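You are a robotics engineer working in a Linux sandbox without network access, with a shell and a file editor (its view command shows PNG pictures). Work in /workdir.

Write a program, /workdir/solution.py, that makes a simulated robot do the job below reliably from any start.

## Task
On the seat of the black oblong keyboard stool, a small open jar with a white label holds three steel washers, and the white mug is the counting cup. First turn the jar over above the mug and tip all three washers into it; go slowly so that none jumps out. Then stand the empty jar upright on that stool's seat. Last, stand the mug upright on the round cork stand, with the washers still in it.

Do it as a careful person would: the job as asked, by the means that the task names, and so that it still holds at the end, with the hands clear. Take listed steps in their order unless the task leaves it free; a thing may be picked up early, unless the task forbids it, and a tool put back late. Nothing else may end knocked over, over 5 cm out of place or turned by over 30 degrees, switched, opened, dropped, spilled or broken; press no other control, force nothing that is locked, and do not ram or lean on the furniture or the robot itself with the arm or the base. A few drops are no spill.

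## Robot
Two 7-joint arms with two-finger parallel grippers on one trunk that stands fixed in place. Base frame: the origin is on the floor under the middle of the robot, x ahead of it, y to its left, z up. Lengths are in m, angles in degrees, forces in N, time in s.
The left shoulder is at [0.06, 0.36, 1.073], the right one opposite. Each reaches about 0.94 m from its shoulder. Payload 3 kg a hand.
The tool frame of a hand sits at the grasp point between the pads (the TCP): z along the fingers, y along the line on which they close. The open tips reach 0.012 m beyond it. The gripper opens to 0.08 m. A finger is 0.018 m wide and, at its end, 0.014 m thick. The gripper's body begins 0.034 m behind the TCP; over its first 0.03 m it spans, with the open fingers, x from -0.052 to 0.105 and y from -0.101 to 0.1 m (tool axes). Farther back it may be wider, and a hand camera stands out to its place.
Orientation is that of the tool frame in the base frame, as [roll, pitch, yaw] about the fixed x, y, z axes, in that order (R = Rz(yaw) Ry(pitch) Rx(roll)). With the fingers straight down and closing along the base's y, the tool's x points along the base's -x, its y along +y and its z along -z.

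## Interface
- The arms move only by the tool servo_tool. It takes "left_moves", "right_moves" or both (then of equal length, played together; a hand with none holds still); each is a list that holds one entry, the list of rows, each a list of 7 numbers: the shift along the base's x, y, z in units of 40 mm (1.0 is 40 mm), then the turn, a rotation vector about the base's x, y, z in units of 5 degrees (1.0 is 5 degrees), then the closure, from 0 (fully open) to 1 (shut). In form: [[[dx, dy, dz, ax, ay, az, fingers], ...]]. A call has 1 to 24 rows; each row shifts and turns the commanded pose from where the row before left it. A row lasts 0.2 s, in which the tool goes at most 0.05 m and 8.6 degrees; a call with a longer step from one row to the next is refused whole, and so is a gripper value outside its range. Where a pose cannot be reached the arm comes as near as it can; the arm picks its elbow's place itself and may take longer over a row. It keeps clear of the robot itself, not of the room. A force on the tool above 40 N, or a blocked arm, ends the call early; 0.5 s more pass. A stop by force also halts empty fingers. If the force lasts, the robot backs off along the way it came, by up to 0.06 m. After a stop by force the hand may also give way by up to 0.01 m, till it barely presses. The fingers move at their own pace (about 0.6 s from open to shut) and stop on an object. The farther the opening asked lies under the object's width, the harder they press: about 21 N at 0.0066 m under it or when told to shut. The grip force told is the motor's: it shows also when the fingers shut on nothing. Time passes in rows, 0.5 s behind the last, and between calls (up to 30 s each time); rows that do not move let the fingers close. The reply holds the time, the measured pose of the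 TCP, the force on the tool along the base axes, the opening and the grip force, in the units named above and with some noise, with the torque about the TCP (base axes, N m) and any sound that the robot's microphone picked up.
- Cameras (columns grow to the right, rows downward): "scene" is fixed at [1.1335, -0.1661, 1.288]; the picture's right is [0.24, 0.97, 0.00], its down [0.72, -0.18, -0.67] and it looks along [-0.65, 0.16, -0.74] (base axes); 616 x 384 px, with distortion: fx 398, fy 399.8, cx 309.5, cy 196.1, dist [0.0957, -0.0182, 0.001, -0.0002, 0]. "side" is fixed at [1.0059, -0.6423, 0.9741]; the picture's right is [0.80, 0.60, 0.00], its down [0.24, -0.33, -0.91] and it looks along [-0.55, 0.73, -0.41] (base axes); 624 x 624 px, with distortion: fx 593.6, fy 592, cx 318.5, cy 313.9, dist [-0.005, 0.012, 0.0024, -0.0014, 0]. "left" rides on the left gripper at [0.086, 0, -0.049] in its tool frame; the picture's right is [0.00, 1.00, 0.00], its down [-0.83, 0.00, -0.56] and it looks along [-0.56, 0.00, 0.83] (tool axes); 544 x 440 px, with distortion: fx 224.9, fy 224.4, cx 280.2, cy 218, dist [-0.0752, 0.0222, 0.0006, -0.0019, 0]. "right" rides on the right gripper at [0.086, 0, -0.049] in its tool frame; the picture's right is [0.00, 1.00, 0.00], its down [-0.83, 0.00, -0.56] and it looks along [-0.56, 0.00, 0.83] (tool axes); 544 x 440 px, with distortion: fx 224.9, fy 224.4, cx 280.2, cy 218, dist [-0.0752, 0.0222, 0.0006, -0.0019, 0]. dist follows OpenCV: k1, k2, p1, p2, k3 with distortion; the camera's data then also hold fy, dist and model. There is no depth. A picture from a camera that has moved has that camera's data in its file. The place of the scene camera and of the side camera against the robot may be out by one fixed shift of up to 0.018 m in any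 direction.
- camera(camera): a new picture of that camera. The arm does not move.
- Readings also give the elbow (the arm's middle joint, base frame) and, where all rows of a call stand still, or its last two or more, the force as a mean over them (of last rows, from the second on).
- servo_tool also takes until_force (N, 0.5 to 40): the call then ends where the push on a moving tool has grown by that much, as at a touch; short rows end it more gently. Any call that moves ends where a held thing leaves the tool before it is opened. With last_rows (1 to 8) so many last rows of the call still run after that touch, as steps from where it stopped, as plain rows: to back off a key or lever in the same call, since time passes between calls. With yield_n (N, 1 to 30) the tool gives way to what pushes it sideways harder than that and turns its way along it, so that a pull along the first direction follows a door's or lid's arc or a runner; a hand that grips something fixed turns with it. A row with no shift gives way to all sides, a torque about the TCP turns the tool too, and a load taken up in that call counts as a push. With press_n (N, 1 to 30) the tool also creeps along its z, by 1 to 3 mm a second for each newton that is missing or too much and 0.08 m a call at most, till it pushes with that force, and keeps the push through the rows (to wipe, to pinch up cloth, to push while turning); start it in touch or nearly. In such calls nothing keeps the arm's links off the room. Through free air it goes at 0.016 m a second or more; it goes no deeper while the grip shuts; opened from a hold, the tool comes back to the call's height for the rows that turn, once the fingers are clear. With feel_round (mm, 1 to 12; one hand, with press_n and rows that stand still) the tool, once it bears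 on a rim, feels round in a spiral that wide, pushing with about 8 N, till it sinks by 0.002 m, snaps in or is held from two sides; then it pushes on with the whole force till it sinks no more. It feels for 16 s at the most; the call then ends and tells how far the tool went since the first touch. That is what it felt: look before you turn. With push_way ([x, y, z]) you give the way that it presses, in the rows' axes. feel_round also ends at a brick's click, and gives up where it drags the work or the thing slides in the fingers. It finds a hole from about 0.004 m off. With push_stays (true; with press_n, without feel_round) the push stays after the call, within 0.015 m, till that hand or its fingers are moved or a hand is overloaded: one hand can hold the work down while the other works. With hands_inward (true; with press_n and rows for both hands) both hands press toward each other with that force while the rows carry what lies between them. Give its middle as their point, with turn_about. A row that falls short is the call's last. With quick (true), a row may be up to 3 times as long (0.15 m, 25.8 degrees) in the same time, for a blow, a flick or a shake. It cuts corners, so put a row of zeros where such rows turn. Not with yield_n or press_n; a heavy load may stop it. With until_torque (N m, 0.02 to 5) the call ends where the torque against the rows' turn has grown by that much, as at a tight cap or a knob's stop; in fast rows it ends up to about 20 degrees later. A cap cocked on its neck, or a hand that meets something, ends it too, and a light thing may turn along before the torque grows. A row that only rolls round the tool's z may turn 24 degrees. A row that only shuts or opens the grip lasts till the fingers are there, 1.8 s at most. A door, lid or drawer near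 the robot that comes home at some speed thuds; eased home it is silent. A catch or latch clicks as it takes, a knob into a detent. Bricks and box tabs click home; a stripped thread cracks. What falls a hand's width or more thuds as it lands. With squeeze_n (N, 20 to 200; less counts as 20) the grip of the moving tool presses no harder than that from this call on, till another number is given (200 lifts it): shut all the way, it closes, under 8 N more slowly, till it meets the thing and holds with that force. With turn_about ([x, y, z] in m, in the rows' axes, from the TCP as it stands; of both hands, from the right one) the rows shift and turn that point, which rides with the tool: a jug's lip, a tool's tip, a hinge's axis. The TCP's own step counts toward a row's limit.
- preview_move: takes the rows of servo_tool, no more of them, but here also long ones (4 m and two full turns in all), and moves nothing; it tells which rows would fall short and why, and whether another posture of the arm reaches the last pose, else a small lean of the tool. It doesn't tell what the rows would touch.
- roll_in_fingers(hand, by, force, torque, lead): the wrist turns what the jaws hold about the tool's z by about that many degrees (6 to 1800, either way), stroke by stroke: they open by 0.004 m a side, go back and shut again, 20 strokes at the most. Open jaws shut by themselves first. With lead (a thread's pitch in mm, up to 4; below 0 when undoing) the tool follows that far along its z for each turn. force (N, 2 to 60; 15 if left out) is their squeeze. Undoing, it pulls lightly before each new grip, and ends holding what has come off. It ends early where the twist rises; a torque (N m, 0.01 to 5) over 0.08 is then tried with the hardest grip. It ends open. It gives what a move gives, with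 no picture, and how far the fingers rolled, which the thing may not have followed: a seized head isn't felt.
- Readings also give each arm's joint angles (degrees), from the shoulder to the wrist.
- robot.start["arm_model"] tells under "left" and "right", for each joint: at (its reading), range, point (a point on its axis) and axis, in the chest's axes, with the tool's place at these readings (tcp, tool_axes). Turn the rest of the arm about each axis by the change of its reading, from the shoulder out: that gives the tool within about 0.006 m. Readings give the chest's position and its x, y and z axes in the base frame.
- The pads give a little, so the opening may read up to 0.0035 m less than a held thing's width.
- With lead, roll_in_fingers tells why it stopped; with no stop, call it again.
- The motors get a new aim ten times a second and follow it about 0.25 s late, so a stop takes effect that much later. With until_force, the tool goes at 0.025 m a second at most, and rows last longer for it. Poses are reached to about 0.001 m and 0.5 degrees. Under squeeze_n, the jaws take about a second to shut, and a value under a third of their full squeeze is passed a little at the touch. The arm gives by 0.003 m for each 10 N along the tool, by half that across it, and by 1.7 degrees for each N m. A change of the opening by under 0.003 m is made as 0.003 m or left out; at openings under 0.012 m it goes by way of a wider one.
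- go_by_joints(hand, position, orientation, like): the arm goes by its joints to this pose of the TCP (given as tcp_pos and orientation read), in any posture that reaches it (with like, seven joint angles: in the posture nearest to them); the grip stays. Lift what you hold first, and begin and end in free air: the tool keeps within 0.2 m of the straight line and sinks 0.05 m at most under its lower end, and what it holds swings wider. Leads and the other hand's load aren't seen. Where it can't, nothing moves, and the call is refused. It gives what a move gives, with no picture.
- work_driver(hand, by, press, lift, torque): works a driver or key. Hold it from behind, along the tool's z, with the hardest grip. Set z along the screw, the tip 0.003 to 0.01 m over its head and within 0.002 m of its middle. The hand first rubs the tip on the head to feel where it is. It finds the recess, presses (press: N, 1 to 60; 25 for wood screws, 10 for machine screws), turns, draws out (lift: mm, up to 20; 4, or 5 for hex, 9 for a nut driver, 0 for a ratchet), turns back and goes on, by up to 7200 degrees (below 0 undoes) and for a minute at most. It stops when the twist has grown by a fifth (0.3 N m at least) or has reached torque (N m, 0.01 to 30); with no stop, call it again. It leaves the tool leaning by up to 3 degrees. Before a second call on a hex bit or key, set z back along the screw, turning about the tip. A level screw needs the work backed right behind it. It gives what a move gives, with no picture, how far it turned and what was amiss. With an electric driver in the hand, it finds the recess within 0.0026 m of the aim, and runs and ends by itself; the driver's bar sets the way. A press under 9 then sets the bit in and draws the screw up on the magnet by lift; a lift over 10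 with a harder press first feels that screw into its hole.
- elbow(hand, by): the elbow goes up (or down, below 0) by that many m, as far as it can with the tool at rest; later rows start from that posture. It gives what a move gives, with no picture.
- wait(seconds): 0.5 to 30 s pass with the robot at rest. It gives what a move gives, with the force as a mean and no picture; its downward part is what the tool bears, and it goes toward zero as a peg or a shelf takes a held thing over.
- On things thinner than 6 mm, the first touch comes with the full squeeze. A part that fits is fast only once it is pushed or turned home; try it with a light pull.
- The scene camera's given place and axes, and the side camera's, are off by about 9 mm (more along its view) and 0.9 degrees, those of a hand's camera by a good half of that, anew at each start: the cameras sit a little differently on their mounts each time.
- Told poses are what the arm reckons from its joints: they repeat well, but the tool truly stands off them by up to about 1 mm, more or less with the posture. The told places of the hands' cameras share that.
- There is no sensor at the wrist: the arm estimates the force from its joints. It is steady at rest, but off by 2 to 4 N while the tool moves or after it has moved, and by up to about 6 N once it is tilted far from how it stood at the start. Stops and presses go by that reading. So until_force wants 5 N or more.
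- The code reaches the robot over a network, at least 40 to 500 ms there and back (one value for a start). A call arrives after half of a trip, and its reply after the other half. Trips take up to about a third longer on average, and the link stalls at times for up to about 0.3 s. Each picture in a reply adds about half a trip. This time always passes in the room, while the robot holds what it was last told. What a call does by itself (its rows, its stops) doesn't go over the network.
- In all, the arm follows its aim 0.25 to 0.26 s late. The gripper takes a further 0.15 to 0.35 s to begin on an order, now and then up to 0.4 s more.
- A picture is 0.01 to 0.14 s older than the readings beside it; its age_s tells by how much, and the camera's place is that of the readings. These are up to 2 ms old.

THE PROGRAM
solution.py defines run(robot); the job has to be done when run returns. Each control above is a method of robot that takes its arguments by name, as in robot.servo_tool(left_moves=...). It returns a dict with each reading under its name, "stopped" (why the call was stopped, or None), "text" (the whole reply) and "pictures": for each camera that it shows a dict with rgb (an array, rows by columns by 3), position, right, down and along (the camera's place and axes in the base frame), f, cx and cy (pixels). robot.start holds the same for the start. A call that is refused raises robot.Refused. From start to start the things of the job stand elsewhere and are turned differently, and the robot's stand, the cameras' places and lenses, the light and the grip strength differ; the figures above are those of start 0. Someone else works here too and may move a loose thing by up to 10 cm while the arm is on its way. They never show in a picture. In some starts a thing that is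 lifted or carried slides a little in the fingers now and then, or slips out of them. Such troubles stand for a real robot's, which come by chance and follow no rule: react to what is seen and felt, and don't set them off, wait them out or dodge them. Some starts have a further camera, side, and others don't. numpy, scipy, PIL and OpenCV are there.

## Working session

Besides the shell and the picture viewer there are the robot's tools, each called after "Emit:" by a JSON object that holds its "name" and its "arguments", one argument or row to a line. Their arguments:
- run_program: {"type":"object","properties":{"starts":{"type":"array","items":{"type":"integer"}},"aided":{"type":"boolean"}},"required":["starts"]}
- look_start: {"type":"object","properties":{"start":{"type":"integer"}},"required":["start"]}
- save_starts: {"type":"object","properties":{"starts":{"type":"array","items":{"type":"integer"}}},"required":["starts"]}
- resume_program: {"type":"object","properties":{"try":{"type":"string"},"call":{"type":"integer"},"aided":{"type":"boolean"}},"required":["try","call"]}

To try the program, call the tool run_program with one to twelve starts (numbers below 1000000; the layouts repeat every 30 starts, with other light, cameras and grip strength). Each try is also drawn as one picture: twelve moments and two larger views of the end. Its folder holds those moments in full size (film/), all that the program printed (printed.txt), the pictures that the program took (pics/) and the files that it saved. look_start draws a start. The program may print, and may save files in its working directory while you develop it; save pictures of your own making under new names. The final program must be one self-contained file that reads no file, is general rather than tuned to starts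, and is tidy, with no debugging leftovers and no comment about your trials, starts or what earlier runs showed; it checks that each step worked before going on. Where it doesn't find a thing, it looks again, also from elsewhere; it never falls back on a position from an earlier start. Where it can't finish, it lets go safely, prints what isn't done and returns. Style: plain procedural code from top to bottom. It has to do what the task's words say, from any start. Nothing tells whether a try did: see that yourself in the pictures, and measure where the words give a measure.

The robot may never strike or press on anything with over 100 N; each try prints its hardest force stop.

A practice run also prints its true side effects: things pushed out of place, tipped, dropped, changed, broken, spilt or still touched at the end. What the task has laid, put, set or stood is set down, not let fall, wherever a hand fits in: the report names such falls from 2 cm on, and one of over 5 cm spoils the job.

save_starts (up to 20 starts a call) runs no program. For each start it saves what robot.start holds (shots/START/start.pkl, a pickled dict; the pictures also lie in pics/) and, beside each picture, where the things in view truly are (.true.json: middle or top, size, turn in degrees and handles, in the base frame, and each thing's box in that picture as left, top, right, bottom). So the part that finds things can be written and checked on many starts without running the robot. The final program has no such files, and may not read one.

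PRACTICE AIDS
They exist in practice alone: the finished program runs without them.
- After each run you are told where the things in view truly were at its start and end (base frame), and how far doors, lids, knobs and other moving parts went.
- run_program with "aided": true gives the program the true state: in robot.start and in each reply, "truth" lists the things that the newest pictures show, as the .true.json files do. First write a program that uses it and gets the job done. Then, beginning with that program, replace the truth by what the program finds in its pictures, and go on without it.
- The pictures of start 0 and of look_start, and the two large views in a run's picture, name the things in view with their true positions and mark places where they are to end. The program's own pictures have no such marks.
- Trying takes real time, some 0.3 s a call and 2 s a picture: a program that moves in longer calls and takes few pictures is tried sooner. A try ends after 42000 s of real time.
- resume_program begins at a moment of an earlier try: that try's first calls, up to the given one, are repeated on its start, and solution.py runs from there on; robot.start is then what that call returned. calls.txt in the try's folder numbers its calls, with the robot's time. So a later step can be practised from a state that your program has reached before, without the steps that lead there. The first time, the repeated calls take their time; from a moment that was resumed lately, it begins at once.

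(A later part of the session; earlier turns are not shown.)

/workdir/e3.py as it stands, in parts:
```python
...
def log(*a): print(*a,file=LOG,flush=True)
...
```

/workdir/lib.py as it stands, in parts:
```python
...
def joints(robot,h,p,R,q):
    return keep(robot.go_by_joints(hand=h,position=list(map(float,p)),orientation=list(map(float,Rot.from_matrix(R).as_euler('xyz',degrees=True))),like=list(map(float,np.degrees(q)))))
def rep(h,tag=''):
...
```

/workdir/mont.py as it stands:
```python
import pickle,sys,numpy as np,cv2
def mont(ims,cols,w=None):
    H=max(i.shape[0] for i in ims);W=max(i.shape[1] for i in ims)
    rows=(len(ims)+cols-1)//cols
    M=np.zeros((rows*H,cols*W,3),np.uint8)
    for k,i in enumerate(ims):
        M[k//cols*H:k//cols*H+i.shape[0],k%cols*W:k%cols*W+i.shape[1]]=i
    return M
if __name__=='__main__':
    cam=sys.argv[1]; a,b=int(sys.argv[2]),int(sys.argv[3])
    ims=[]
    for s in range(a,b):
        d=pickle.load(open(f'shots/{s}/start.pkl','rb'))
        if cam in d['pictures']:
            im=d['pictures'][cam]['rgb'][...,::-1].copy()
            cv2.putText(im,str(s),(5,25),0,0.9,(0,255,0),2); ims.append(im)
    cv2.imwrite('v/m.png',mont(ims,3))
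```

View /workdir/v/m.png

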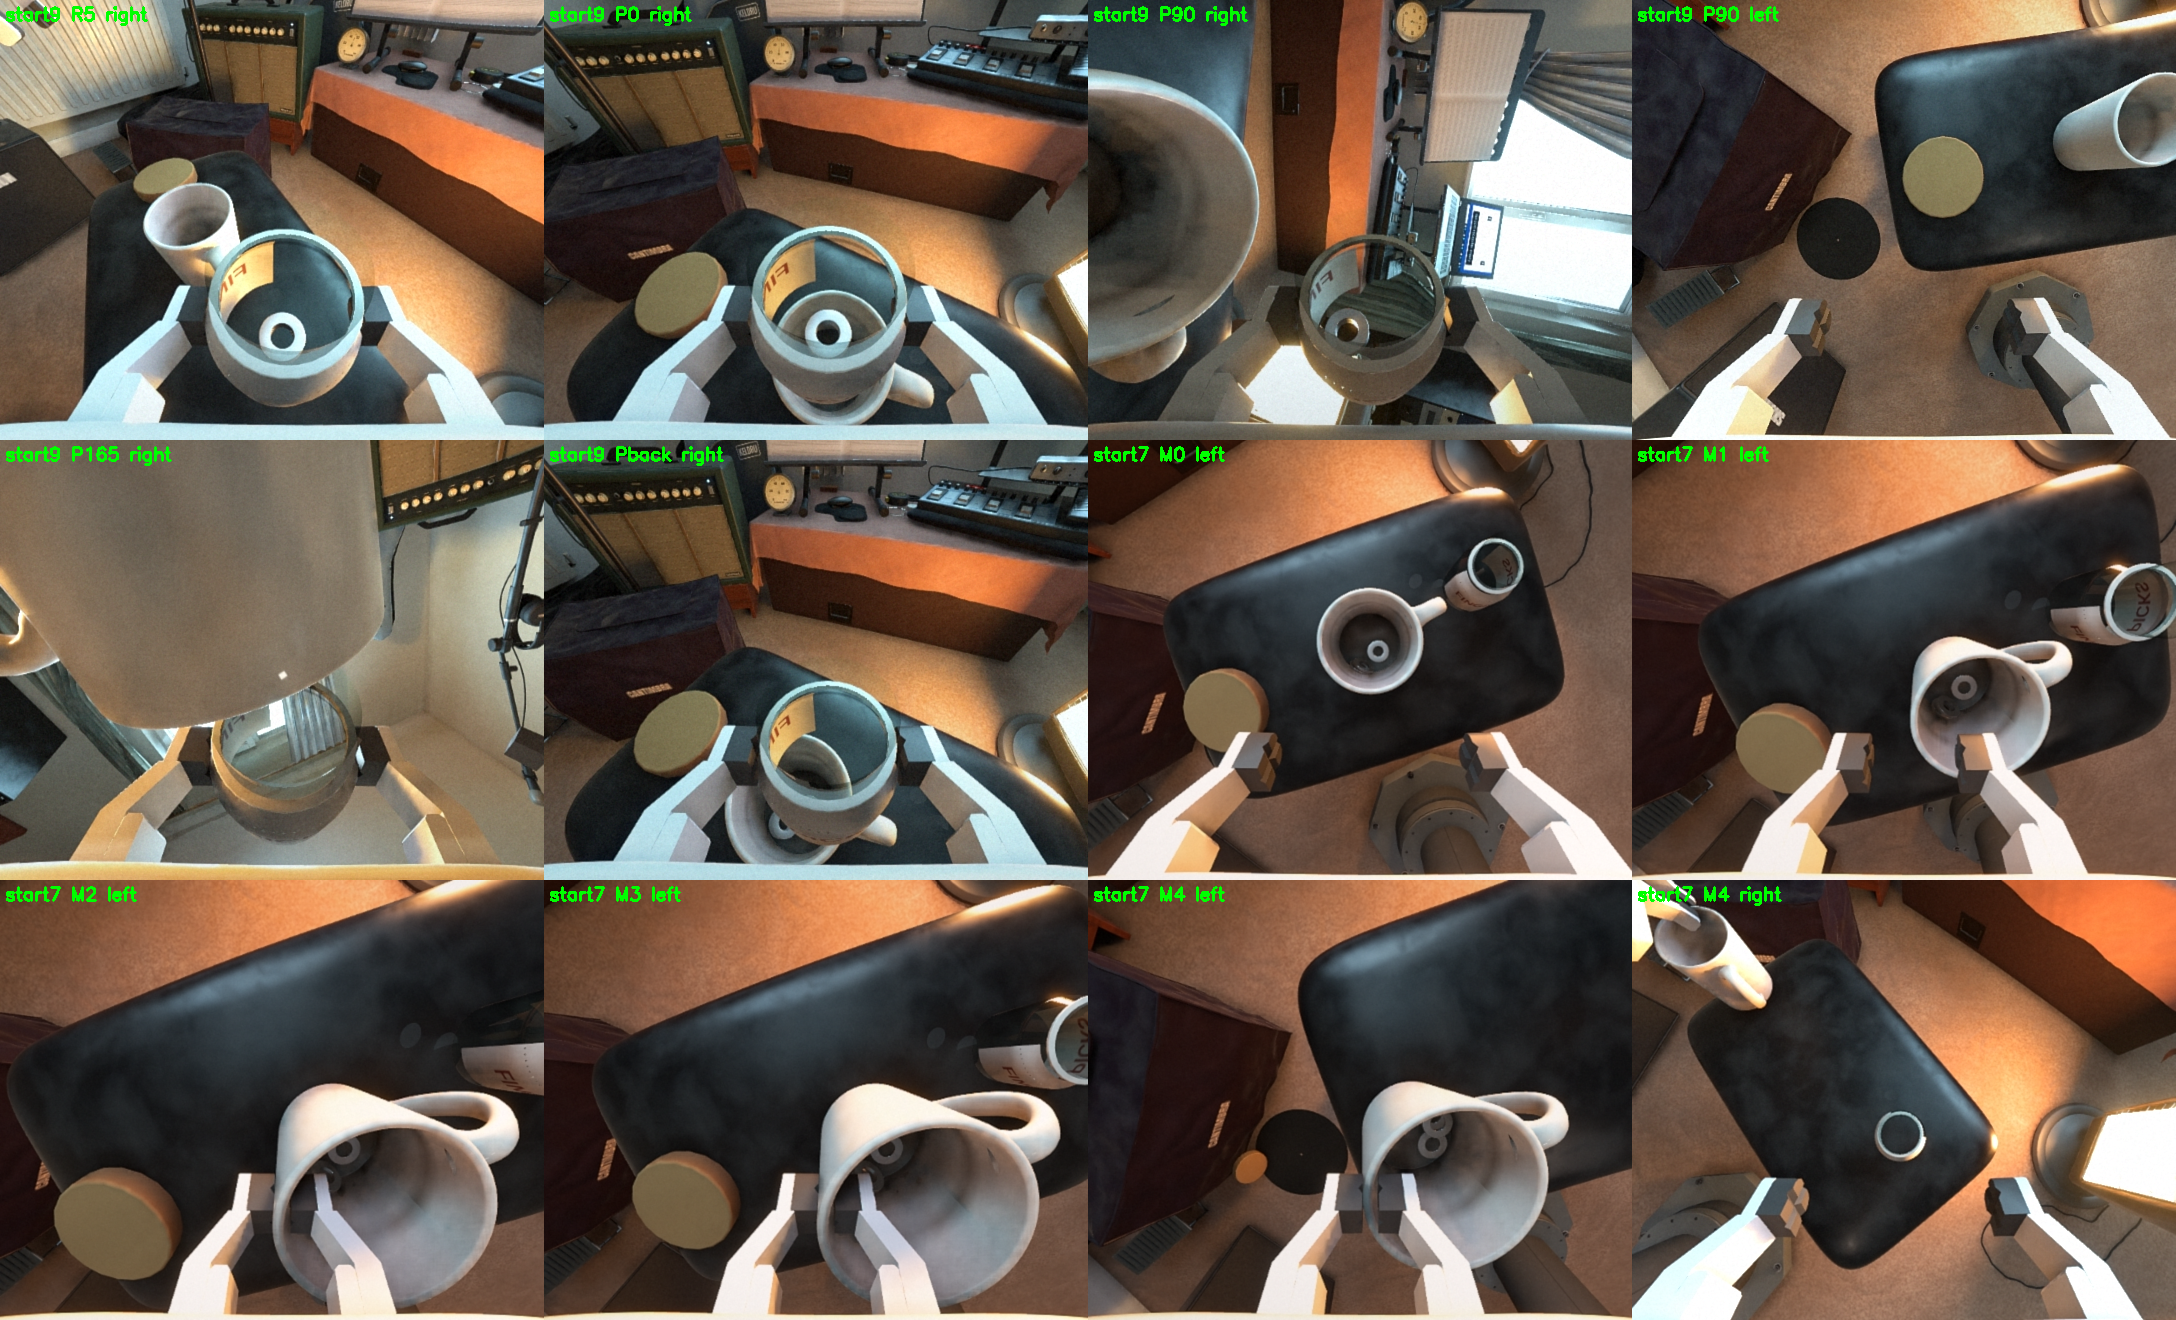

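```bash
cd /workdir; cat > vis.py <<'E'
import cv2
import numpy as np
from scipy.optimize import least_squares
from scipy.spatial.transform import Rotation

UP = np.array([0.0, 0.0, 1.0])
HANDS = ("left", "right")
# circle: radius of its middle line, half thickness, height over the foot
RING = {"mug": (0.037, 0.002, 0.093), "jar": (0.0235, 0.0018, 0.072), "stand": (0.05, 0.0, 0.02)}
mount = {h: np.zeros(6) for h in HANDS}


def unit(v):
    return v / np.linalg.norm(v, axis=-1, keepdims=True)


def hand_boxes(width):
    boxes = [((-.023, .023), (-.101, .101), (-.064, -.034)), ((-.032, .032), (-.104, .104), (-.125, -.064)),
             ((-.052, -.02), (-.02, .02), (-.08, -.038)), ((-.046, .046), (-.046, .046), (-.25, -.1)),
             ((.068, .105), (-.016, .016), (-.075, -.034)), ((.03, .07), (-.008, .008), (-.1, -.06))]
    for s in (1, -1):
        boxes.append(((-.009, .009), (s * width / 2, s * (width / 2 + .015)), (-.01, .012)))
        boxes.append(((-.0105, .0105), (s * (width / 2 + .003), s * (width / 2 + .027)), (-.034, -.012)))
    return boxes


def box_points(box, step):
    ticks = [np.linspace(a, b, int(np.ceil(abs(b - a) / step)) + 1) for a, b in box]
    grid = np.stack(np.meshgrid(*ticks, indexing="ij"), -1)
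    skin = np.ones(grid.shape[:3], bool)
    skin[1:-1, 1:-1, 1:-1] = False
    return grid[skin]


def circle(centre, axis, radius, count):
    a = unit(np.cross(axis, [1.0, 0.1, 0.0] if abs(axis[0]) < 0.8 else [0.0, 1.0, 0.0]))
    angle = np.arange(count)[:, None] * 2 * np.pi / count
    out = np.cos(angle) * a + np.sin(angle) * np.cross(axis, a)
    return centre + radius * out, out


def camera_pose(view, shift=None):
    shift = mount[view["hand"]] if shift is None else shift
    axes = np.array([view["right"], view["down"], view["along"]]).T
    return view["position"] + axes @ shift[:3], axes @ cv2.Rodrigues(shift[3:])[0]


def project(view, points, shift=None):
    eye, axes = camera_pose(view, shift)
    local = (points - eye) @ axes
    depth = np.maximum(local[..., 2], 1e-4)
    x, y = np.clip(local[..., 0] / depth, -3, 3), np.clip(local[..., 1] / depth, -3, 3)
    k1, k2, p1, p2, k3 = view.get("dist", np.zeros(5))
    r2 = x * x + y * y
    k = 1 + r2 * (k1 + r2 * (k2 + r2 * k3))
    u = view["f"] * (x * k + 2 * p1 * x * y + p2 * (r2 + 2 * x * x)) + view["cx"]
    v = view.get("fy", view["f"]) * (y * k + p1 * (r2 + 2 * y * y) + 2 * p2 * x * y) + view["cy"]
    return np.stack([u, v], -1)


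def sample(image, pixels):
    flat = pixels.reshape(-1, pixels.shape[-2], 2).astype(np.float32)
    got = cv2.remap(image, flat, None, cv2.INTER_LINEAR, borderMode=cv2.BORDER_CONSTANT)
    return got.reshape(pixels.shape[:-1] + image.shape[2:])


def cover(view, mask, points):
    eye, axes = camera_pose(view)
    ahead = points[unit(points - eye) @ axes[:, 2] > 0.35]
    if len(ahead) > 2:
        cv2.fillConvexPoly(mask, cv2.convexHull(project(view, ahead).astype(np.int32)), 0)


def make_view(picture, hand, hands):
    view = dict(picture, hand=hand)
    rgb = picture["rgb"].astype(np.float32)
    view["light"] = np.log(cv2.GaussianBlur(rgb.mean(2), (0, 0), 0.6) + 40)
    soft = cv2.GaussianBlur(rgb, (0, 0), 0.8)
    view["cork"] = 2 * np.log((soft[..., 1] + 25) / (soft[..., 2] + 25)) + 0.5 * view["light"]
    free = np.ones(rgb.shape[:2], np.float32)
    for name, (p, R, width) in hands.items():
        for k, box in enumerate(hand_boxes(width)):
            if name != hand or k == 0 or k > 5:
                cover(view, free, p + box_points(box, 0.012) @ R.T)
    view["free"] = cv2.erode(free, np.ones((9, 9)), borderValue=0)
    return view


def ring_scores(view, kind, grid):
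    radius, half, _ = RING[kind]
    step = grid[1, 0, 0] - grid[0, 0, 0]
    pixels = project(view, grid)
    plan = sample(view["cork" if kind == "stand" else "light"], pixels)
    free = (sample(view["free"], pixels) > 0.99).astype(np.float32)
    gx, gy = np.gradient(cv2.GaussianBlur(plan, (0, 0), 0.6))
    weight = free / (np.hypot(gx, gy) + 0.05)
    n = int((radius + 0.008) / step)
    dx, dy = np.mgrid[-n:n + 1, -n:n + 1] * step + 1e-9
    r = np.hypot(dx, dy)
    band = lambda at: np.exp(-0.5 * ((r - at) / 0.0012) ** 2)
    kernel = -band(radius) if kind == "stand" else band(radius - 0.0026) - band(radius + 0.0026)
    kernel /= np.abs(kernel).sum()
    match = lambda image, k: cv2.filter2D(image, -1, k.astype(np.float32), borderType=cv2.BORDER_CONSTANT)
    seen = match(free, np.abs(kernel))
    return (match(gx * weight, kernel * dx / r) + match(gy * weight, kernel * dy / r)) / np.maximum(seen, 0.7)


def plane(x, y, z, step=0.002):
    gx, gy = np.meshgrid(np.arange(*x, step), np.arange(*y, step), indexing="ij")
    return np.stack([gx, gy, np.full_like(gx, z)], -1)


def outline(view, kind, centre, axis, shift=None, count=72):
    """Points on the circle's outer and inner edge as the camera sees them, in space."""
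    radius, half, _ = RING[kind]
    eye = camera_pose(view, shift)[0]
    points, out = circle(centre, axis, radius, count)
    ray = unit(points - eye)
    across = unit(np.cross(np.cross(axis, out), ray))
    across *= np.sign(np.sum(across * out, 1, keepdims=True))
    far = np.sum(out * ray, 1) > 0
    if kind == "stand":
        return points - np.outer(~far, axis) * RING[kind][2], across, np.ones(count, bool)
    usable = np.r_[far, ~far] if kind == "mug" else np.ones(2 * count, bool)
    return np.r_[points + half * across, points - half * across], np.r_[across, -across], usable


def find_edges(view, kind, centre, axis, reach, free=None):
    points, away, usable = outline(view, kind, centre, axis)
    pixels = project(view, points)
    normal = project(view, points + 1e-4 * away) - pixels
    count = 72
    tangent = np.vstack([np.roll(p, -1, 0) - np.roll(p, 1, 0) for p in pixels.reshape(-1, count, 2)])
    if kind != "stand":
        side = tangent[:, ::-1] * [1, -1]
        normal = side * np.sign(np.sum(side * normal, 1, keepdims=True))
    normal = normal / (np.linalg.norm(normal, axis=1, keepdims=True) + 1e-12)
    offsets = np.arange(-reach - 1, reach + 1.01, 0.25)
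    line = pixels[:, None] + offsets[:, None] * normal[:, None]
    profile = sample(view["cork" if kind == "stand" else "light"], line)
    fall = (profile[:, :-4] - profile[:, 4:])
    offsets = offsets[2:-2]
    best = np.argmax(fall * np.exp(-0.5 * (offsets / reach) ** 2), 1)
    rows = np.arange(len(best))
    for _ in range(2):
        best = np.clip(best, 1, len(offsets) - 2)
        best += np.argmax(fall[rows[:, None], best[:, None] + [-1, 0, 1]], 1) - 1
    usable = usable & (sample(view["free"] if free is None else free, line).min(1) > 0.99)
    strength = fall[rows, best]
    found = usable & (strength > 0.025) & (np.abs(offsets[best]) < reach + 0.3)
    weight = found * strength / (np.abs(strength) + 0.05)
    return dict(view=view, kind=kind, pixels=pixels + offsets[best, None] * normal, normal=normal,
                weight=weight, usable=usable)


def edge_errors(edges, centre, axis, shift=None):
    points = outline(edges["view"], edges["kind"], centre, axis, shift)[0]
    return np.sum((project(edges["view"], points, shift) - edges["pixels"]) * edges["normal"], 1)


def soften(errors, scale=0.6):
    return errors / np.sqrt(np.sqrt(1 + (errors / scale) ** 2) + (errors / scale) ** 2 * 0.25)


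def tilted(axis, turn):
    return unit(axis + turn @ circle(np.zeros(3), axis, 1.0, 4)[0][:2])


def fit_ring(views, kind, centre, axis, slack, lean=0.05, reaches=(4, 2.5, 1.5)):
    """slack: how far (m) the centre is expected to be off, along x, y and z."""
    x = np.zeros(5)
    sigma = np.r_[slack, lean, lean]
    for reach in reaches:
        edges = [find_edges(v, kind, centre + x[:3], tilted(axis, x[3:]), reach) for v in views]
        cost = lambda x: np.concatenate(
            [soften(edge_errors(e, centre + x[:3], tilted(axis, x[3:]))) * e["weight"] for e in edges] + [x / sigma])
        x = least_squares(cost, x, x_scale=[.001, .001, .001, .02, .02], max_nfev=8).x
    centre, axis = centre + x[:3], tilted(axis, x[3:])
    good = sum(np.sum((np.abs(edge_errors(e, centre, axis)) < 0.9) & (e["weight"] > 0)) for e in edges)
    usable = sum(e["usable"].sum() for e in edges)
    return centre, axis, good / max(usable, 1), good
E
cat > data.py <<'E'
import pickle,json,glob,numpy as np
from vis import *
import vis
def hands(r): return {h:(np.array(r[h+'_tcp_pos']),Rotation.from_euler('xyz',r[h+'_orientation'],degrees=True).as_matrix(),r[h+'_width']) for h in HANDS}
def true_rings(things):
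    T={}
    for t in things:
        c=np.array(t.get('centre',[0,0,0.]))
        if t['name']=='small jar': T['jar']=c+[0,0,RING['jar'][2]-0.043]
        if t['name']=='cork record stand': T['stand']=c+[0,0,0.01]
        if t['name']=='mug':
            y=np.radians(t['yaw']); T['mug']=c-0.019*np.array([np.cos(y),np.sin(y),0])+[0,0,RING['mug'][2]-0.0475]
    return T
def load_start(s):
    d=pickle.load(open(f'shots/{s}/start.pkl','rb')); th=[]
    for c in d['pictures']: th+=json.load(open(f'shots/{s}/pics/000_{c}.true.json'))['things']
    return [make_view(d['pictures'][h],h,hands(d)) for h in HANDS],true_rings(th)
def load_run(run):
    V=[]
    for r in pickle.load(open(f'runs/{run}/shots.pkl','rb')):
        for c,p in r['pictures'].items():
            if c in HANDS:
                v=make_view(p,c,hands(r)); v['tag']=r['tag']; v['T']=true_rings(r.get('truth',[])); v['hands']=hands(r); V.append(v)
    return V
def draw(v,items,scale=2):
    im=cv2.resize(v['rgb'][...,::-1],None,fx=scale,fy=scale,interpolation=cv2.INTER_CUBIC)
    im[cv2.resize(v['free'],None,fx=scale,fy=scale)<0.5,0]//=2
    for kind,c,a in items:
        P,_,u=outline(v,kind,c,a)
        for p in project(v,P[u]): cv2.circle(im,(int((p[0]+.5)*scale),int((p[1]+.5)*scale)),1,(0,255,0),-1)
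    return im
E
cat > t1.py <<'E'
from data import *
import os,time
np.set_printoptions(precision=1,suppress=True,linewidth=200)
res={k:[] for k in RING}
t0=time.time()
for s in sorted(map(int,os.listdir('shots'))):
    V,T=load_start(s)
    for k in T:
        g=plane((0.35,1.0),(-0.5,0.5),T[k][2])
        for v in V:
            sc=ring_scores(v,k,g); near=np.linalg.norm(g-T[k],axis=-1)<0.02
            i=np.unravel_index(np.argmax(sc*near),sc.shape)
            res[k].append((sc[near].max(),sc[~near].max(),*((g[i]-T[k])[:2]*1000),v['hand']=='left'))
for k,r in res.items():
  for h in (0,1):
    q=np.array(r); q=q[q[:,4]==h]; print(k,h,'true min/med %.2f %.2f'%(q[:,0].min(),np.median(q[:,0])),'false max/med %.2f %.2f'%(q[:,1].max(),np.median(q[:,1])),'lost',(q[:,0]<q[:,1]).sum(),'err',q[:,2:4].mean(0),q[:,2:4].std(0))
print(time.time()-t0)
E
python3 t1.py
```

```text
mug 0 true min/med 0.32 0.59 false max/med 0.37 0.29 lost 0 err [ 0.3 -2.4] [4.4 6.5]
mug 1 true min/med 0.37 0.62 false max/med 0.41 0.34 lost 1 err [ 1.1 -3.5] [5.4 6.3]
jar 0 true min/med 0.39 0.51 false max/med 0.30 0.23 lost 0 err [-1.9 -3.3] [4.3 5.3]
jar 1 true min/med 0.26 0.58 false max/med 0.53 0.25 lost 2 err [-0.1  2.5] [5.6 7.3]
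stand 0 true min/med 0.55 0.66 false max/med 0.76 0.53 lost 5 err [-2.4 -5.1] [ 4.7 10.4]
stand 1 true min/med 0.75 0.78 false max/med 0.59 0.43 lost 0 err [-2.3  0.4] [5.3 4.6]
7.440148115158081
```

```bash
cd /workdir && ls && cat kin.py && cat lib.py && cat geo.py && cat mk.sh
```

```text
data.py
e1.py
e2.py
e3.py
geo.py
kin.py
lib.py
mk.sh
mont.py
pics
runs
shots
show.py
solution.py
start0
summ.py
t1.py
v
vis.py
import numpy as np, pickle
from scipy.spatial.transform import Rotation as Rot
def rotm(axis,ang):
    x,y,z=axis;c,s=np.cos(ang),np.sin(ang);C=1-c
    return np.array([[c+x*x*C,x*y*C-z*s,x*z*C+y*s],[y*x*C+z*s,c+y*y*C,y*z*C-x*s],[z*x*C-y*s,z*y*C+x*s,c+z*z*C]])
class Arm:
    def __init__(s,start,hand):
        m=start['arm_model'][hand]; c=np.array(start['chest position'])
        s.q0=np.radians(m['at']); s.lim=np.radians(m['range']); s.P=np.array(m['point'])+c
        s.A=np.array(m['axis']); s.A/=np.linalg.norm(s.A,axis=1)[:,None]
        s.t=np.array(m['tcp'])+c; s.R=Rot.from_matrix(np.array(m['tool_axes']).T).as_matrix()
    def fk(s,q):
        R=np.eye(3);t=np.zeros(3);P=[];A=[]
        for i in range(7):
            p=R@s.P[i]+t;a=R@s.A[i];P.append(p);A.append(a)
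            Ri=rotm(a,q[i]-s.q0[i]); R=Ri@R; t=Ri@(t-p)+p
        return R@s.t+t,R@s.R,np.array(P),np.array(A)
    def ik(s,p,R,q,margin=np.radians(3),it=80,center=0.0):
        q=np.array(q,float);lo=s.lim[:,0]+margin;hi=s.lim[:,1]-margin
        for k in range(it):
            t,Rc,P,A=s.fk(q)
            e=np.r_[p-t,0.3*Rot.from_matrix(R@Rc.T).as_rotvec()]
            J=np.r_[np.cross(A,t-P).T,0.3*A.T]
            w=np.ones(7)
            for _ in range(3):
                Jw=J*w; dq=w*(Jw.T@np.linalg.solve(Jw@Jw.T+1e-4*np.eye(6),e))
                bad=((q+dq<lo)&(q<=lo+1e-6))|((q+dq>hi)&(q>=hi-1e-6))
                if not bad.any():break
                w[bad]=0
            if center and k<it-10:
                u=(q-(lo+hi)/2)/((hi-lo)/2); g=-center*u**5
                dq+=g-np.linalg.pinv(J)@(J@g)
            n=np.abs(dq).max()
            if n>0.3:dq*=0.3/n
            q=np.clip(q+dq,lo,hi)
            if not center and np.linalg.norm(e)<2e-4:break
        return q,np.linalg.norm(e)
    def marg(s,q): return np.degrees(np.minimum(q-s.lim[:,0],s.lim[:,1]-q))
def side_R(az,pitch,roll=0):
    az,pitch,roll=np.radians([az,pitch,roll])
    z=np.array([np.cos(az)*np.cos(pitch),np.sin(az)*np.cos(pitch),-np.sin(pitch)])
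    y=np.array([np.sin(az),-np.cos(az),0]); x=np.cross(y,z)
    return np.c_[x,y,z]@rotm([0,0,1],roll)
import numpy as np, pickle
from scipy.spatial.transform import Rotation as Rot
S={}
def keep(r):
    S['r']={**S.get('r',{}),**r}
    if r.get('stopped') and 'touch' not in r['stopped']: print('STOPPED',r['stopped'][:90])
    return r
def pose(h):
    r=S['r']; return np.array(r[h+'_tcp_pos']),Rot.from_euler('xyz',r[h+'_orientation'],degrees=True).as_matrix()
def rows_to(p0,R0,p,R,g,v=0.04,w=7):
    rv=np.degrees(Rot.from_matrix(R@R0.T).as_rotvec()); d=p-p0
    n=max(1,int(np.ceil(max(np.linalg.norm(d)/v,np.linalg.norm(rv)/w))))
    return [[*(d/n/0.04),*(rv/n/5),g]]*n
def move(robot,h,p,R,g,v=0.04,w=7,**kw):
    rows=rows_to(*pose(h),np.array(p),R,g,v,w)
    for i in range(0,len(rows),24):
        r=keep(robot.servo_tool(**{h+'_moves':[[list(map(float,x)) for x in rows[i:i+24]]]},**kw))
        if r['stopped']:break
    return r
def joints(robot,h,p,R,q):
    return keep(robot.go_by_joints(hand=h,position=list(map(float,p)),orientation=list(map(float,Rot.from_matrix(R).as_euler('xyz',degrees=True))),like=list(map(float,np.degrees(q)))))
def rep(h,tag=''):
    r=S['r']; print(tag,h,r['time_s'],r[h+'_tcp_pos'],r[h+'_orientation'],'q',r[h+'_joint angles'],'w',r[h+'_width'],r[h+'_gripper_force'],'F',r[h+'_contact_force'],'T',r[h+'_wrist_torque'],[ (k,v) for k,v in r.items() if 'sound' in k or 'hear' in k])
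SH=[]
def shot(robot,c,tag=''):
    keep(robot.camera(camera=c)); r=dict(S['r']); r['tag']=tag; SH.append(r); return r
def dump(): pickle.dump(SH,open('shots.pkl','wb'))

CMD={}
def path(robot,h,poses,g,v=0.04,w=7,**kw):
    p0,R0=CMD.get(h) or pose(h); rows=[]
    for p,R in poses:
        rows+=rows_to(p0,R0,np.array(p),R,g,v,w); p0,R0=np.array(p),R
    CMD[h]=(p0,R0)
    for i in range(0,len(rows),24):
        r=keep(robot.servo_tool(**{h+'_moves':[[list(map(float,x)) for x in rows[i:i+24]]]},**kw))
        known=('time_s','left_','right_','chest','left j','right j')
        for l in r['text'].split('\n'):
            if not l.startswith(known): print('   TEXT',l,file=open('text.txt','a'))
        if r['stopped']: CMD[h]=pose(h); break
    return r
def move(robot,h,p,R,g,v=0.04,w=7,**kw): return path(robot,h,[(p,R)],g,v,w,**kw)
def jmove(robot,A,h,p,R,seed):
    q,e=A[h].ik(p,R,seed,center=0.1); r=joints(robot,h,p,R,q); CMD[h]=(np.array(p),R); return r
def grip(robot,h,g,**kw): return path(robot,h,[CMD[h]],g,**kw)
def truth(names=None):
    for t in S['r']['truth']:
        if t['name'] in (names or ('small jar','washer','mug')): print('      ',t['name'],t['centre'],t['tilt'],t['yaw'])
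def box_pts(x,y,z,step=0.006):
    ax=[np.linspace(a,b,max(2,int(np.ceil((b-a)/step))+1)) for a,b in (x,y,z)]
    G=np.stack(np.meshgrid(*ax,indexing='ij'),-1)
    m=np.ones(G.shape[:3],bool); m[1:-1,1:-1,1:-1]=False
    return G[m]
def hand_pts(w):
    P=[box_pts((-.023,.023),(-.101,.101),(-.064,-.034)),box_pts((-.032,.032),(-.104,.104),(-.125,-.064),.012),
       box_pts((-.052,-.02),(-.02,.02),(-.08,-.038)),box_pts((.068,.105),(-.016,.016),(-.075,-.034)),
       box_pts((.03,.07),(-.008,.008),(-.1,-.06),.01),box_pts((-.046,.046),(-.046,.046),(-.2,-.1),.02)]
    for s in(1,-1):
        P+= [box_pts((-.009,.009),(w/2,w/2+.015),(-.01,.012),.005)*[1,s,1],box_pts((-.0105,.0105),(w/2+.004,w/2+.027),(-.034,-.012),.005)*[1,s,1]]
    return np.vstack(P)
def jar_pts():
    a=np.linspace(0,2*np.pi,24,endpoint=False)
    return np.vstack([np.c_[r*np.cos(a),r*np.sin(a),np.full(24,h)] for h,r in [(0,.029),(.02,.029),(.04,.029),(.056,.029),(.064,.027),(.072,.0255),(.079,.023),(.086,.023)]])
def mug_gap(P):  # origin at rim centre
    r=np.hypot(P[...,0],P[...,1]); dr=np.maximum(np.abs(r-.037)-.002,0); dz=np.maximum(P[...,2],0)
    return np.hypot(dr,dz)
#!/bin/bash
cat kin.py lib.py geo.py $1 > solution.py
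```

```bash
cd /workdir && cat vis.py && cat data.py && cat t1.py && cat show.py
```

```text
import cv2
import numpy as np
from scipy.optimize import least_squares
from scipy.spatial.transform import Rotation

UP = np.array([0.0, 0.0, 1.0])
HANDS = ("left", "right")
# circle: radius of its middle line, half thickness, height over the foot
RING = {"mug": (0.037, 0.002, 0.093), "jar": (0.0235, 0.0018, 0.072), "stand": (0.05, 0.0, 0.02)}
mount = {h: np.zeros(6) for h in HANDS}


def unit(v):
    return v / np.linalg.norm(v, axis=-1, keepdims=True)


def hand_boxes(width):
    boxes = [((-.023, .023), (-.101, .101), (-.064, -.034)), ((-.032, .032), (-.104, .104), (-.125, -.064)),
             ((-.052, -.02), (-.02, .02), (-.08, -.038)), ((-.046, .046), (-.046, .046), (-.25, -.1)),
             ((.068, .105), (-.016, .016), (-.075, -.034)), ((.03, .07), (-.008, .008), (-.1, -.06))]
    for s in (1, -1):
        boxes.append(((-.009, .009), (s * width / 2, s * (width / 2 + .015)), (-.01, .012)))
        boxes.append(((-.0105, .0105), (s * (width / 2 + .003), s * (width / 2 + .027)), (-.034, -.012)))
    return boxes


def box_points(box, step):
    ticks = [np.linspace(a, b, int(np.ceil(abs(b - a) / step)) + 1) for a, b in box]
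    grid = np.stack(np.meshgrid(*ticks, indexing="ij"), -1)
    skin = np.ones(grid.shape[:3], bool)
    skin[1:-1, 1:-1, 1:-1] = False
    return grid[skin]


def circle(centre, axis, radius, count):
    a = unit(np.cross(axis, [1.0, 0.1, 0.0] if abs(axis[0]) < 0.8 else [0.0, 1.0, 0.0]))
    angle = np.arange(count)[:, None] * 2 * np.pi / count
    out = np.cos(angle) * a + np.sin(angle) * np.cross(axis, a)
    return centre + radius * out, out


def camera_pose(view, shift=None):
    shift = mount[view["hand"]] if shift is None else shift
    axes = np.array([view["right"], view["down"], view["along"]]).T
    return view["position"] + axes @ shift[:3], axes @ cv2.Rodrigues(shift[3:])[0]


def project(view, points, shift=None):
    eye, axes = camera_pose(view, shift)
    local = (points - eye) @ axes
    depth = np.maximum(local[..., 2], 1e-4)
    x, y = np.clip(local[..., 0] / depth, -3, 3), np.clip(local[..., 1] / depth, -3, 3)
    k1, k2, p1, p2, k3 = view.get("dist", np.zeros(5))
    r2 = x * x + y * y
    k = 1 + r2 * (k1 + r2 * (k2 + r2 * k3))
    u = view["f"] * (x * k + 2 * p1 * x * y + p2 * (r2 + 2 * x * x)) + view["cx"]
    v = view.get("fy", view["f"]) * (y * k + p1 * (r2 + 2 * y * y) + 2 * p2 * x * y) + view["cy"]
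    return np.stack([u, v], -1)


def sample(image, pixels):
    flat = pixels.reshape(-1, pixels.shape[-2], 2).astype(np.float32)
    got = cv2.remap(image, flat, None, cv2.INTER_LINEAR, borderMode=cv2.BORDER_CONSTANT)
    return got.reshape(pixels.shape[:-1] + image.shape[2:])


def cover(view, mask, points):
    eye, axes = camera_pose(view)
    ahead = points[unit(points - eye) @ axes[:, 2] > 0.35]
    if len(ahead) > 2:
        cv2.fillConvexPoly(mask, cv2.convexHull(project(view, ahead).astype(np.int32)), 0)


def make_view(picture, hand, hands):
    view = dict(picture, hand=hand)
    rgb = picture["rgb"].astype(np.float32)
    view["light"] = np.log(cv2.GaussianBlur(rgb.mean(2), (0, 0), 0.6) + 40)
    soft = cv2.GaussianBlur(rgb, (0, 0), 0.8)
    view["cork"] = 2 * np.log((soft[..., 1] + 25) / (soft[..., 2] + 25)) + 0.5 * view["light"]
    free = np.ones(rgb.shape[:2], np.float32)
    for name, (p, R, width) in hands.items():
        for k, box in enumerate(hand_boxes(width)):
            if name != hand or k == 0 or k > 5:
                cover(view, free, p + box_points(box, 0.012) @ R.T)
    view["free"] = cv2.erode(free, np.ones((9, 9)), borderValue=0)
    return view


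def ring_scores(view, kind, grid):
    radius, half, _ = RING[kind]
    step = grid[1, 0, 0] - grid[0, 0, 0]
    pixels = project(view, grid)
    plan = sample(view["cork" if kind == "stand" else "light"], pixels)
    free = (sample(view["free"], pixels) > 0.99).astype(np.float32)
    gx, gy = np.gradient(cv2.GaussianBlur(plan, (0, 0), 0.6))
    weight = free / (np.hypot(gx, gy) + 0.05)
    n = int((radius + 0.008) / step)
    dx, dy = np.mgrid[-n:n + 1, -n:n + 1] * step + 1e-9
    r = np.hypot(dx, dy)
    band = lambda at: np.exp(-0.5 * ((r - at) / 0.0012) ** 2)
    kernel = -band(radius) if kind == "stand" else band(radius - 0.0026) - band(radius + 0.0026)
    kernel /= np.abs(kernel).sum()
    match = lambda image, k: cv2.filter2D(image, -1, k.astype(np.float32), borderType=cv2.BORDER_CONSTANT)
    seen = match(free, np.abs(kernel))
    return (match(gx * weight, kernel * dx / r) + match(gy * weight, kernel * dy / r)) / np.maximum(seen, 0.7)


def plane(x, y, z, step=0.002):
    gx, gy = np.meshgrid(np.arange(*x, step), np.arange(*y, step), indexing="ij")
    return np.stack([gx, gy, np.full_like(gx, z)], -1)


def outline(view, kind, centre, axis, shift=None, count=72):
    """Points on the circle's outer and inner edge as the camera sees them, in space."""
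    radius, half, _ = RING[kind]
    eye = camera_pose(view, shift)[0]
    points, out = circle(centre, axis, radius, count)
    ray = unit(points - eye)
    across = unit(np.cross(np.cross(axis, out), ray))
    across *= np.sign(np.sum(across * out, 1, keepdims=True))
    far = np.sum(out * ray, 1) > 0
    if kind == "stand":
        return points - np.outer(~far, axis) * RING[kind][2], across, np.ones(count, bool)
    usable = np.r_[far, ~far] if kind == "mug" else np.ones(2 * count, bool)
    return np.r_[points + half * across, points - half * across], np.r_[across, -across], usable


def find_edges(view, kind, centre, axis, reach, free=None):
    points, away, usable = outline(view, kind, centre, axis)
    pixels = project(view, points)
    normal = project(view, points + 1e-4 * away) - pixels
    count = 72
    tangent = np.vstack([np.roll(p, -1, 0) - np.roll(p, 1, 0) for p in pixels.reshape(-1, count, 2)])
    if kind != "stand":
        side = tangent[:, ::-1] * [1, -1]
        normal = side * np.sign(np.sum(side * normal, 1, keepdims=True))
    normal = normal / (np.linalg.norm(normal, axis=1, keepdims=True) + 1e-12)
    offsets = np.arange(-reach - 1, reach + 1.01, 0.25)
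    line = pixels[:, None] + offsets[:, None] * normal[:, None]
    profile = sample(view["cork" if kind == "stand" else "light"], line)
    fall = (profile[:, :-4] - profile[:, 4:])
    offsets = offsets[2:-2]
    best = np.argmax(fall * np.exp(-0.5 * (offsets / reach) ** 2), 1)
    rows = np.arange(len(best))
    for _ in range(2):
        best = np.clip(best, 1, len(offsets) - 2)
        best += np.argmax(fall[rows[:, None], best[:, None] + [-1, 0, 1]], 1) - 1
    usable = usable & (sample(view["free"] if free is None else free, line).min(1) > 0.99)
    strength = fall[rows, best]
    found = usable & (strength > 0.025) & (np.abs(offsets[best]) < reach + 0.3)
    weight = found * strength / (np.abs(strength) + 0.05)
    return dict(view=view, kind=kind, pixels=pixels + offsets[best, None] * normal, normal=normal,
                weight=weight, usable=usable)


def edge_errors(edges, centre, axis, shift=None):
    points = outline(edges["view"], edges["kind"], centre, axis, shift)[0]
    return np.sum((project(edges["view"], points, shift) - edges["pixels"]) * edges["normal"], 1)


def soften(errors, scale=0.6):
    return errors / np.sqrt(np.sqrt(1 + (errors / scale) ** 2) + (errors / scale) ** 2 * 0.25)


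def tilted(axis, turn):
    return unit(axis + turn @ circle(np.zeros(3), axis, 1.0, 4)[0][:2])


def fit_ring(views, kind, centre, axis, slack, lean=0.05, reaches=(4, 2.5, 1.5)):
    """slack: how far (m) the centre is expected to be off, along x, y and z."""
    x = np.zeros(5)
    sigma = np.r_[slack, lean, lean]
    for reach in reaches:
        edges = [find_edges(v, kind, centre + x[:3], tilted(axis, x[3:]), reach) for v in views]
        cost = lambda x: np.concatenate(
            [soften(edge_errors(e, centre + x[:3], tilted(axis, x[3:]))) * e["weight"] for e in edges] + [x / sigma])
        x = least_squares(cost, x, x_scale=[.001, .001, .001, .02, .02], max_nfev=8).x
    centre, axis = centre + x[:3], tilted(axis, x[3:])
    good = sum(np.sum((np.abs(edge_errors(e, centre, axis)) < 0.9) & (e["weight"] > 0)) for e in edges)
    usable = sum(e["usable"].sum() for e in edges)
    return centre, axis, good / max(usable, 1), good
import pickle,json,glob,numpy as np
from vis import *
import vis
def hands(r): return {h:(np.array(r[h+'_tcp_pos']),Rotation.from_euler('xyz',r[h+'_orientation'],degrees=True).as_matrix(),r[h+'_width']) for h in HANDS}
def true_rings(things):
    T={}
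    for t in things:
        c=np.array(t.get('centre',[0,0,0.]))
        if t['name']=='small jar': T['jar']=c+[0,0,RING['jar'][2]-0.043]
        if t['name']=='cork record stand': T['stand']=c+[0,0,0.01]
        if t['name']=='mug':
            y=np.radians(t['yaw']); T['mug']=c-0.019*np.array([np.cos(y),np.sin(y),0])+[0,0,RING['mug'][2]-0.0475]
    return T
def load_start(s):
    d=pickle.load(open(f'shots/{s}/start.pkl','rb')); th=[]
    for c in d['pictures']: th+=json.load(open(f'shots/{s}/pics/000_{c}.true.json'))['things']
    return [make_view(d['pictures'][h],h,hands(d)) for h in HANDS],true_rings(th)
def load_run(run):
    V=[]
    for r in pickle.load(open(f'runs/{run}/shots.pkl','rb')):
        for c,p in r['pictures'].items():
            if c in HANDS:
                v=make_view(p,c,hands(r)); v['tag']=r['tag']; v['T']=true_rings(r.get('truth',[])); v['hands']=hands(r); V.append(v)
    return V
def draw(v,items,scale=2):
    im=cv2.resize(v['rgb'][...,::-1],None,fx=scale,fy=scale,interpolation=cv2.INTER_CUBIC)
    im[cv2.resize(v['free'],None,fx=scale,fy=scale)<0.5,0]//=2
    for kind,c,a in items:
        P,_,u=outline(v,kind,c,a)
        for p in project(v,P[u]): cv2.circle(im,(int((p[0]+.5)*scale),int((p[1]+.5)*scale)),1,(0,255,0),-1)
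    return im
from data import *
import os,time
np.set_printoptions(precision=1,suppress=True,linewidth=200)
res={k:[] for k in RING}
t0=time.time()
for s in sorted(map(int,os.listdir('shots'))):
    V,T=load_start(s)
    for k in T:
        g=plane((0.35,1.0),(-0.5,0.5),T[k][2])
        for v in V:
            sc=ring_scores(v,k,g); near=np.linalg.norm(g-T[k],axis=-1)<0.02
            i=np.unravel_index(np.argmax(sc*near),sc.shape)
            res[k].append((sc[near].max(),sc[~near].max(),*((g[i]-T[k])[:2]*1000),v['hand']=='left'))
for k,r in res.items():
  for h in (0,1):
    q=np.array(r); q=q[q[:,4]==h]; print(k,h,'true min/med %.2f %.2f'%(q[:,0].min(),np.median(q[:,0])),'false max/med %.2f %.2f'%(q[:,1].max(),np.median(q[:,1])),'lost',(q[:,0]<q[:,1]).sum(),'err',q[:,2:4].mean(0),q[:,2:4].std(0))
print(time.time()-t0)
import pickle,cv2,sys
from mont import mont
ims=[]
for a in sys.argv[1:]:
    run,tags=a.split(':'); tags=tags.split(',')
    for r in pickle.load(open(f'runs/{run}/shots.pkl','rb')):
        if r['tag'] in tags:
            for c,p in r['pictures'].items():
                im=cv2.resize(p['rgb'][...,::-1].copy(),(544,440)); cv2.putText(im,f"{run[4:]} {r['tag']} {c}",(5,20),0,0.6,(0,255,0),2); ims.append(im)
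cv2.imwrite('v/m.png',mont(ims,4 if len(ims)>6 else 3))
```

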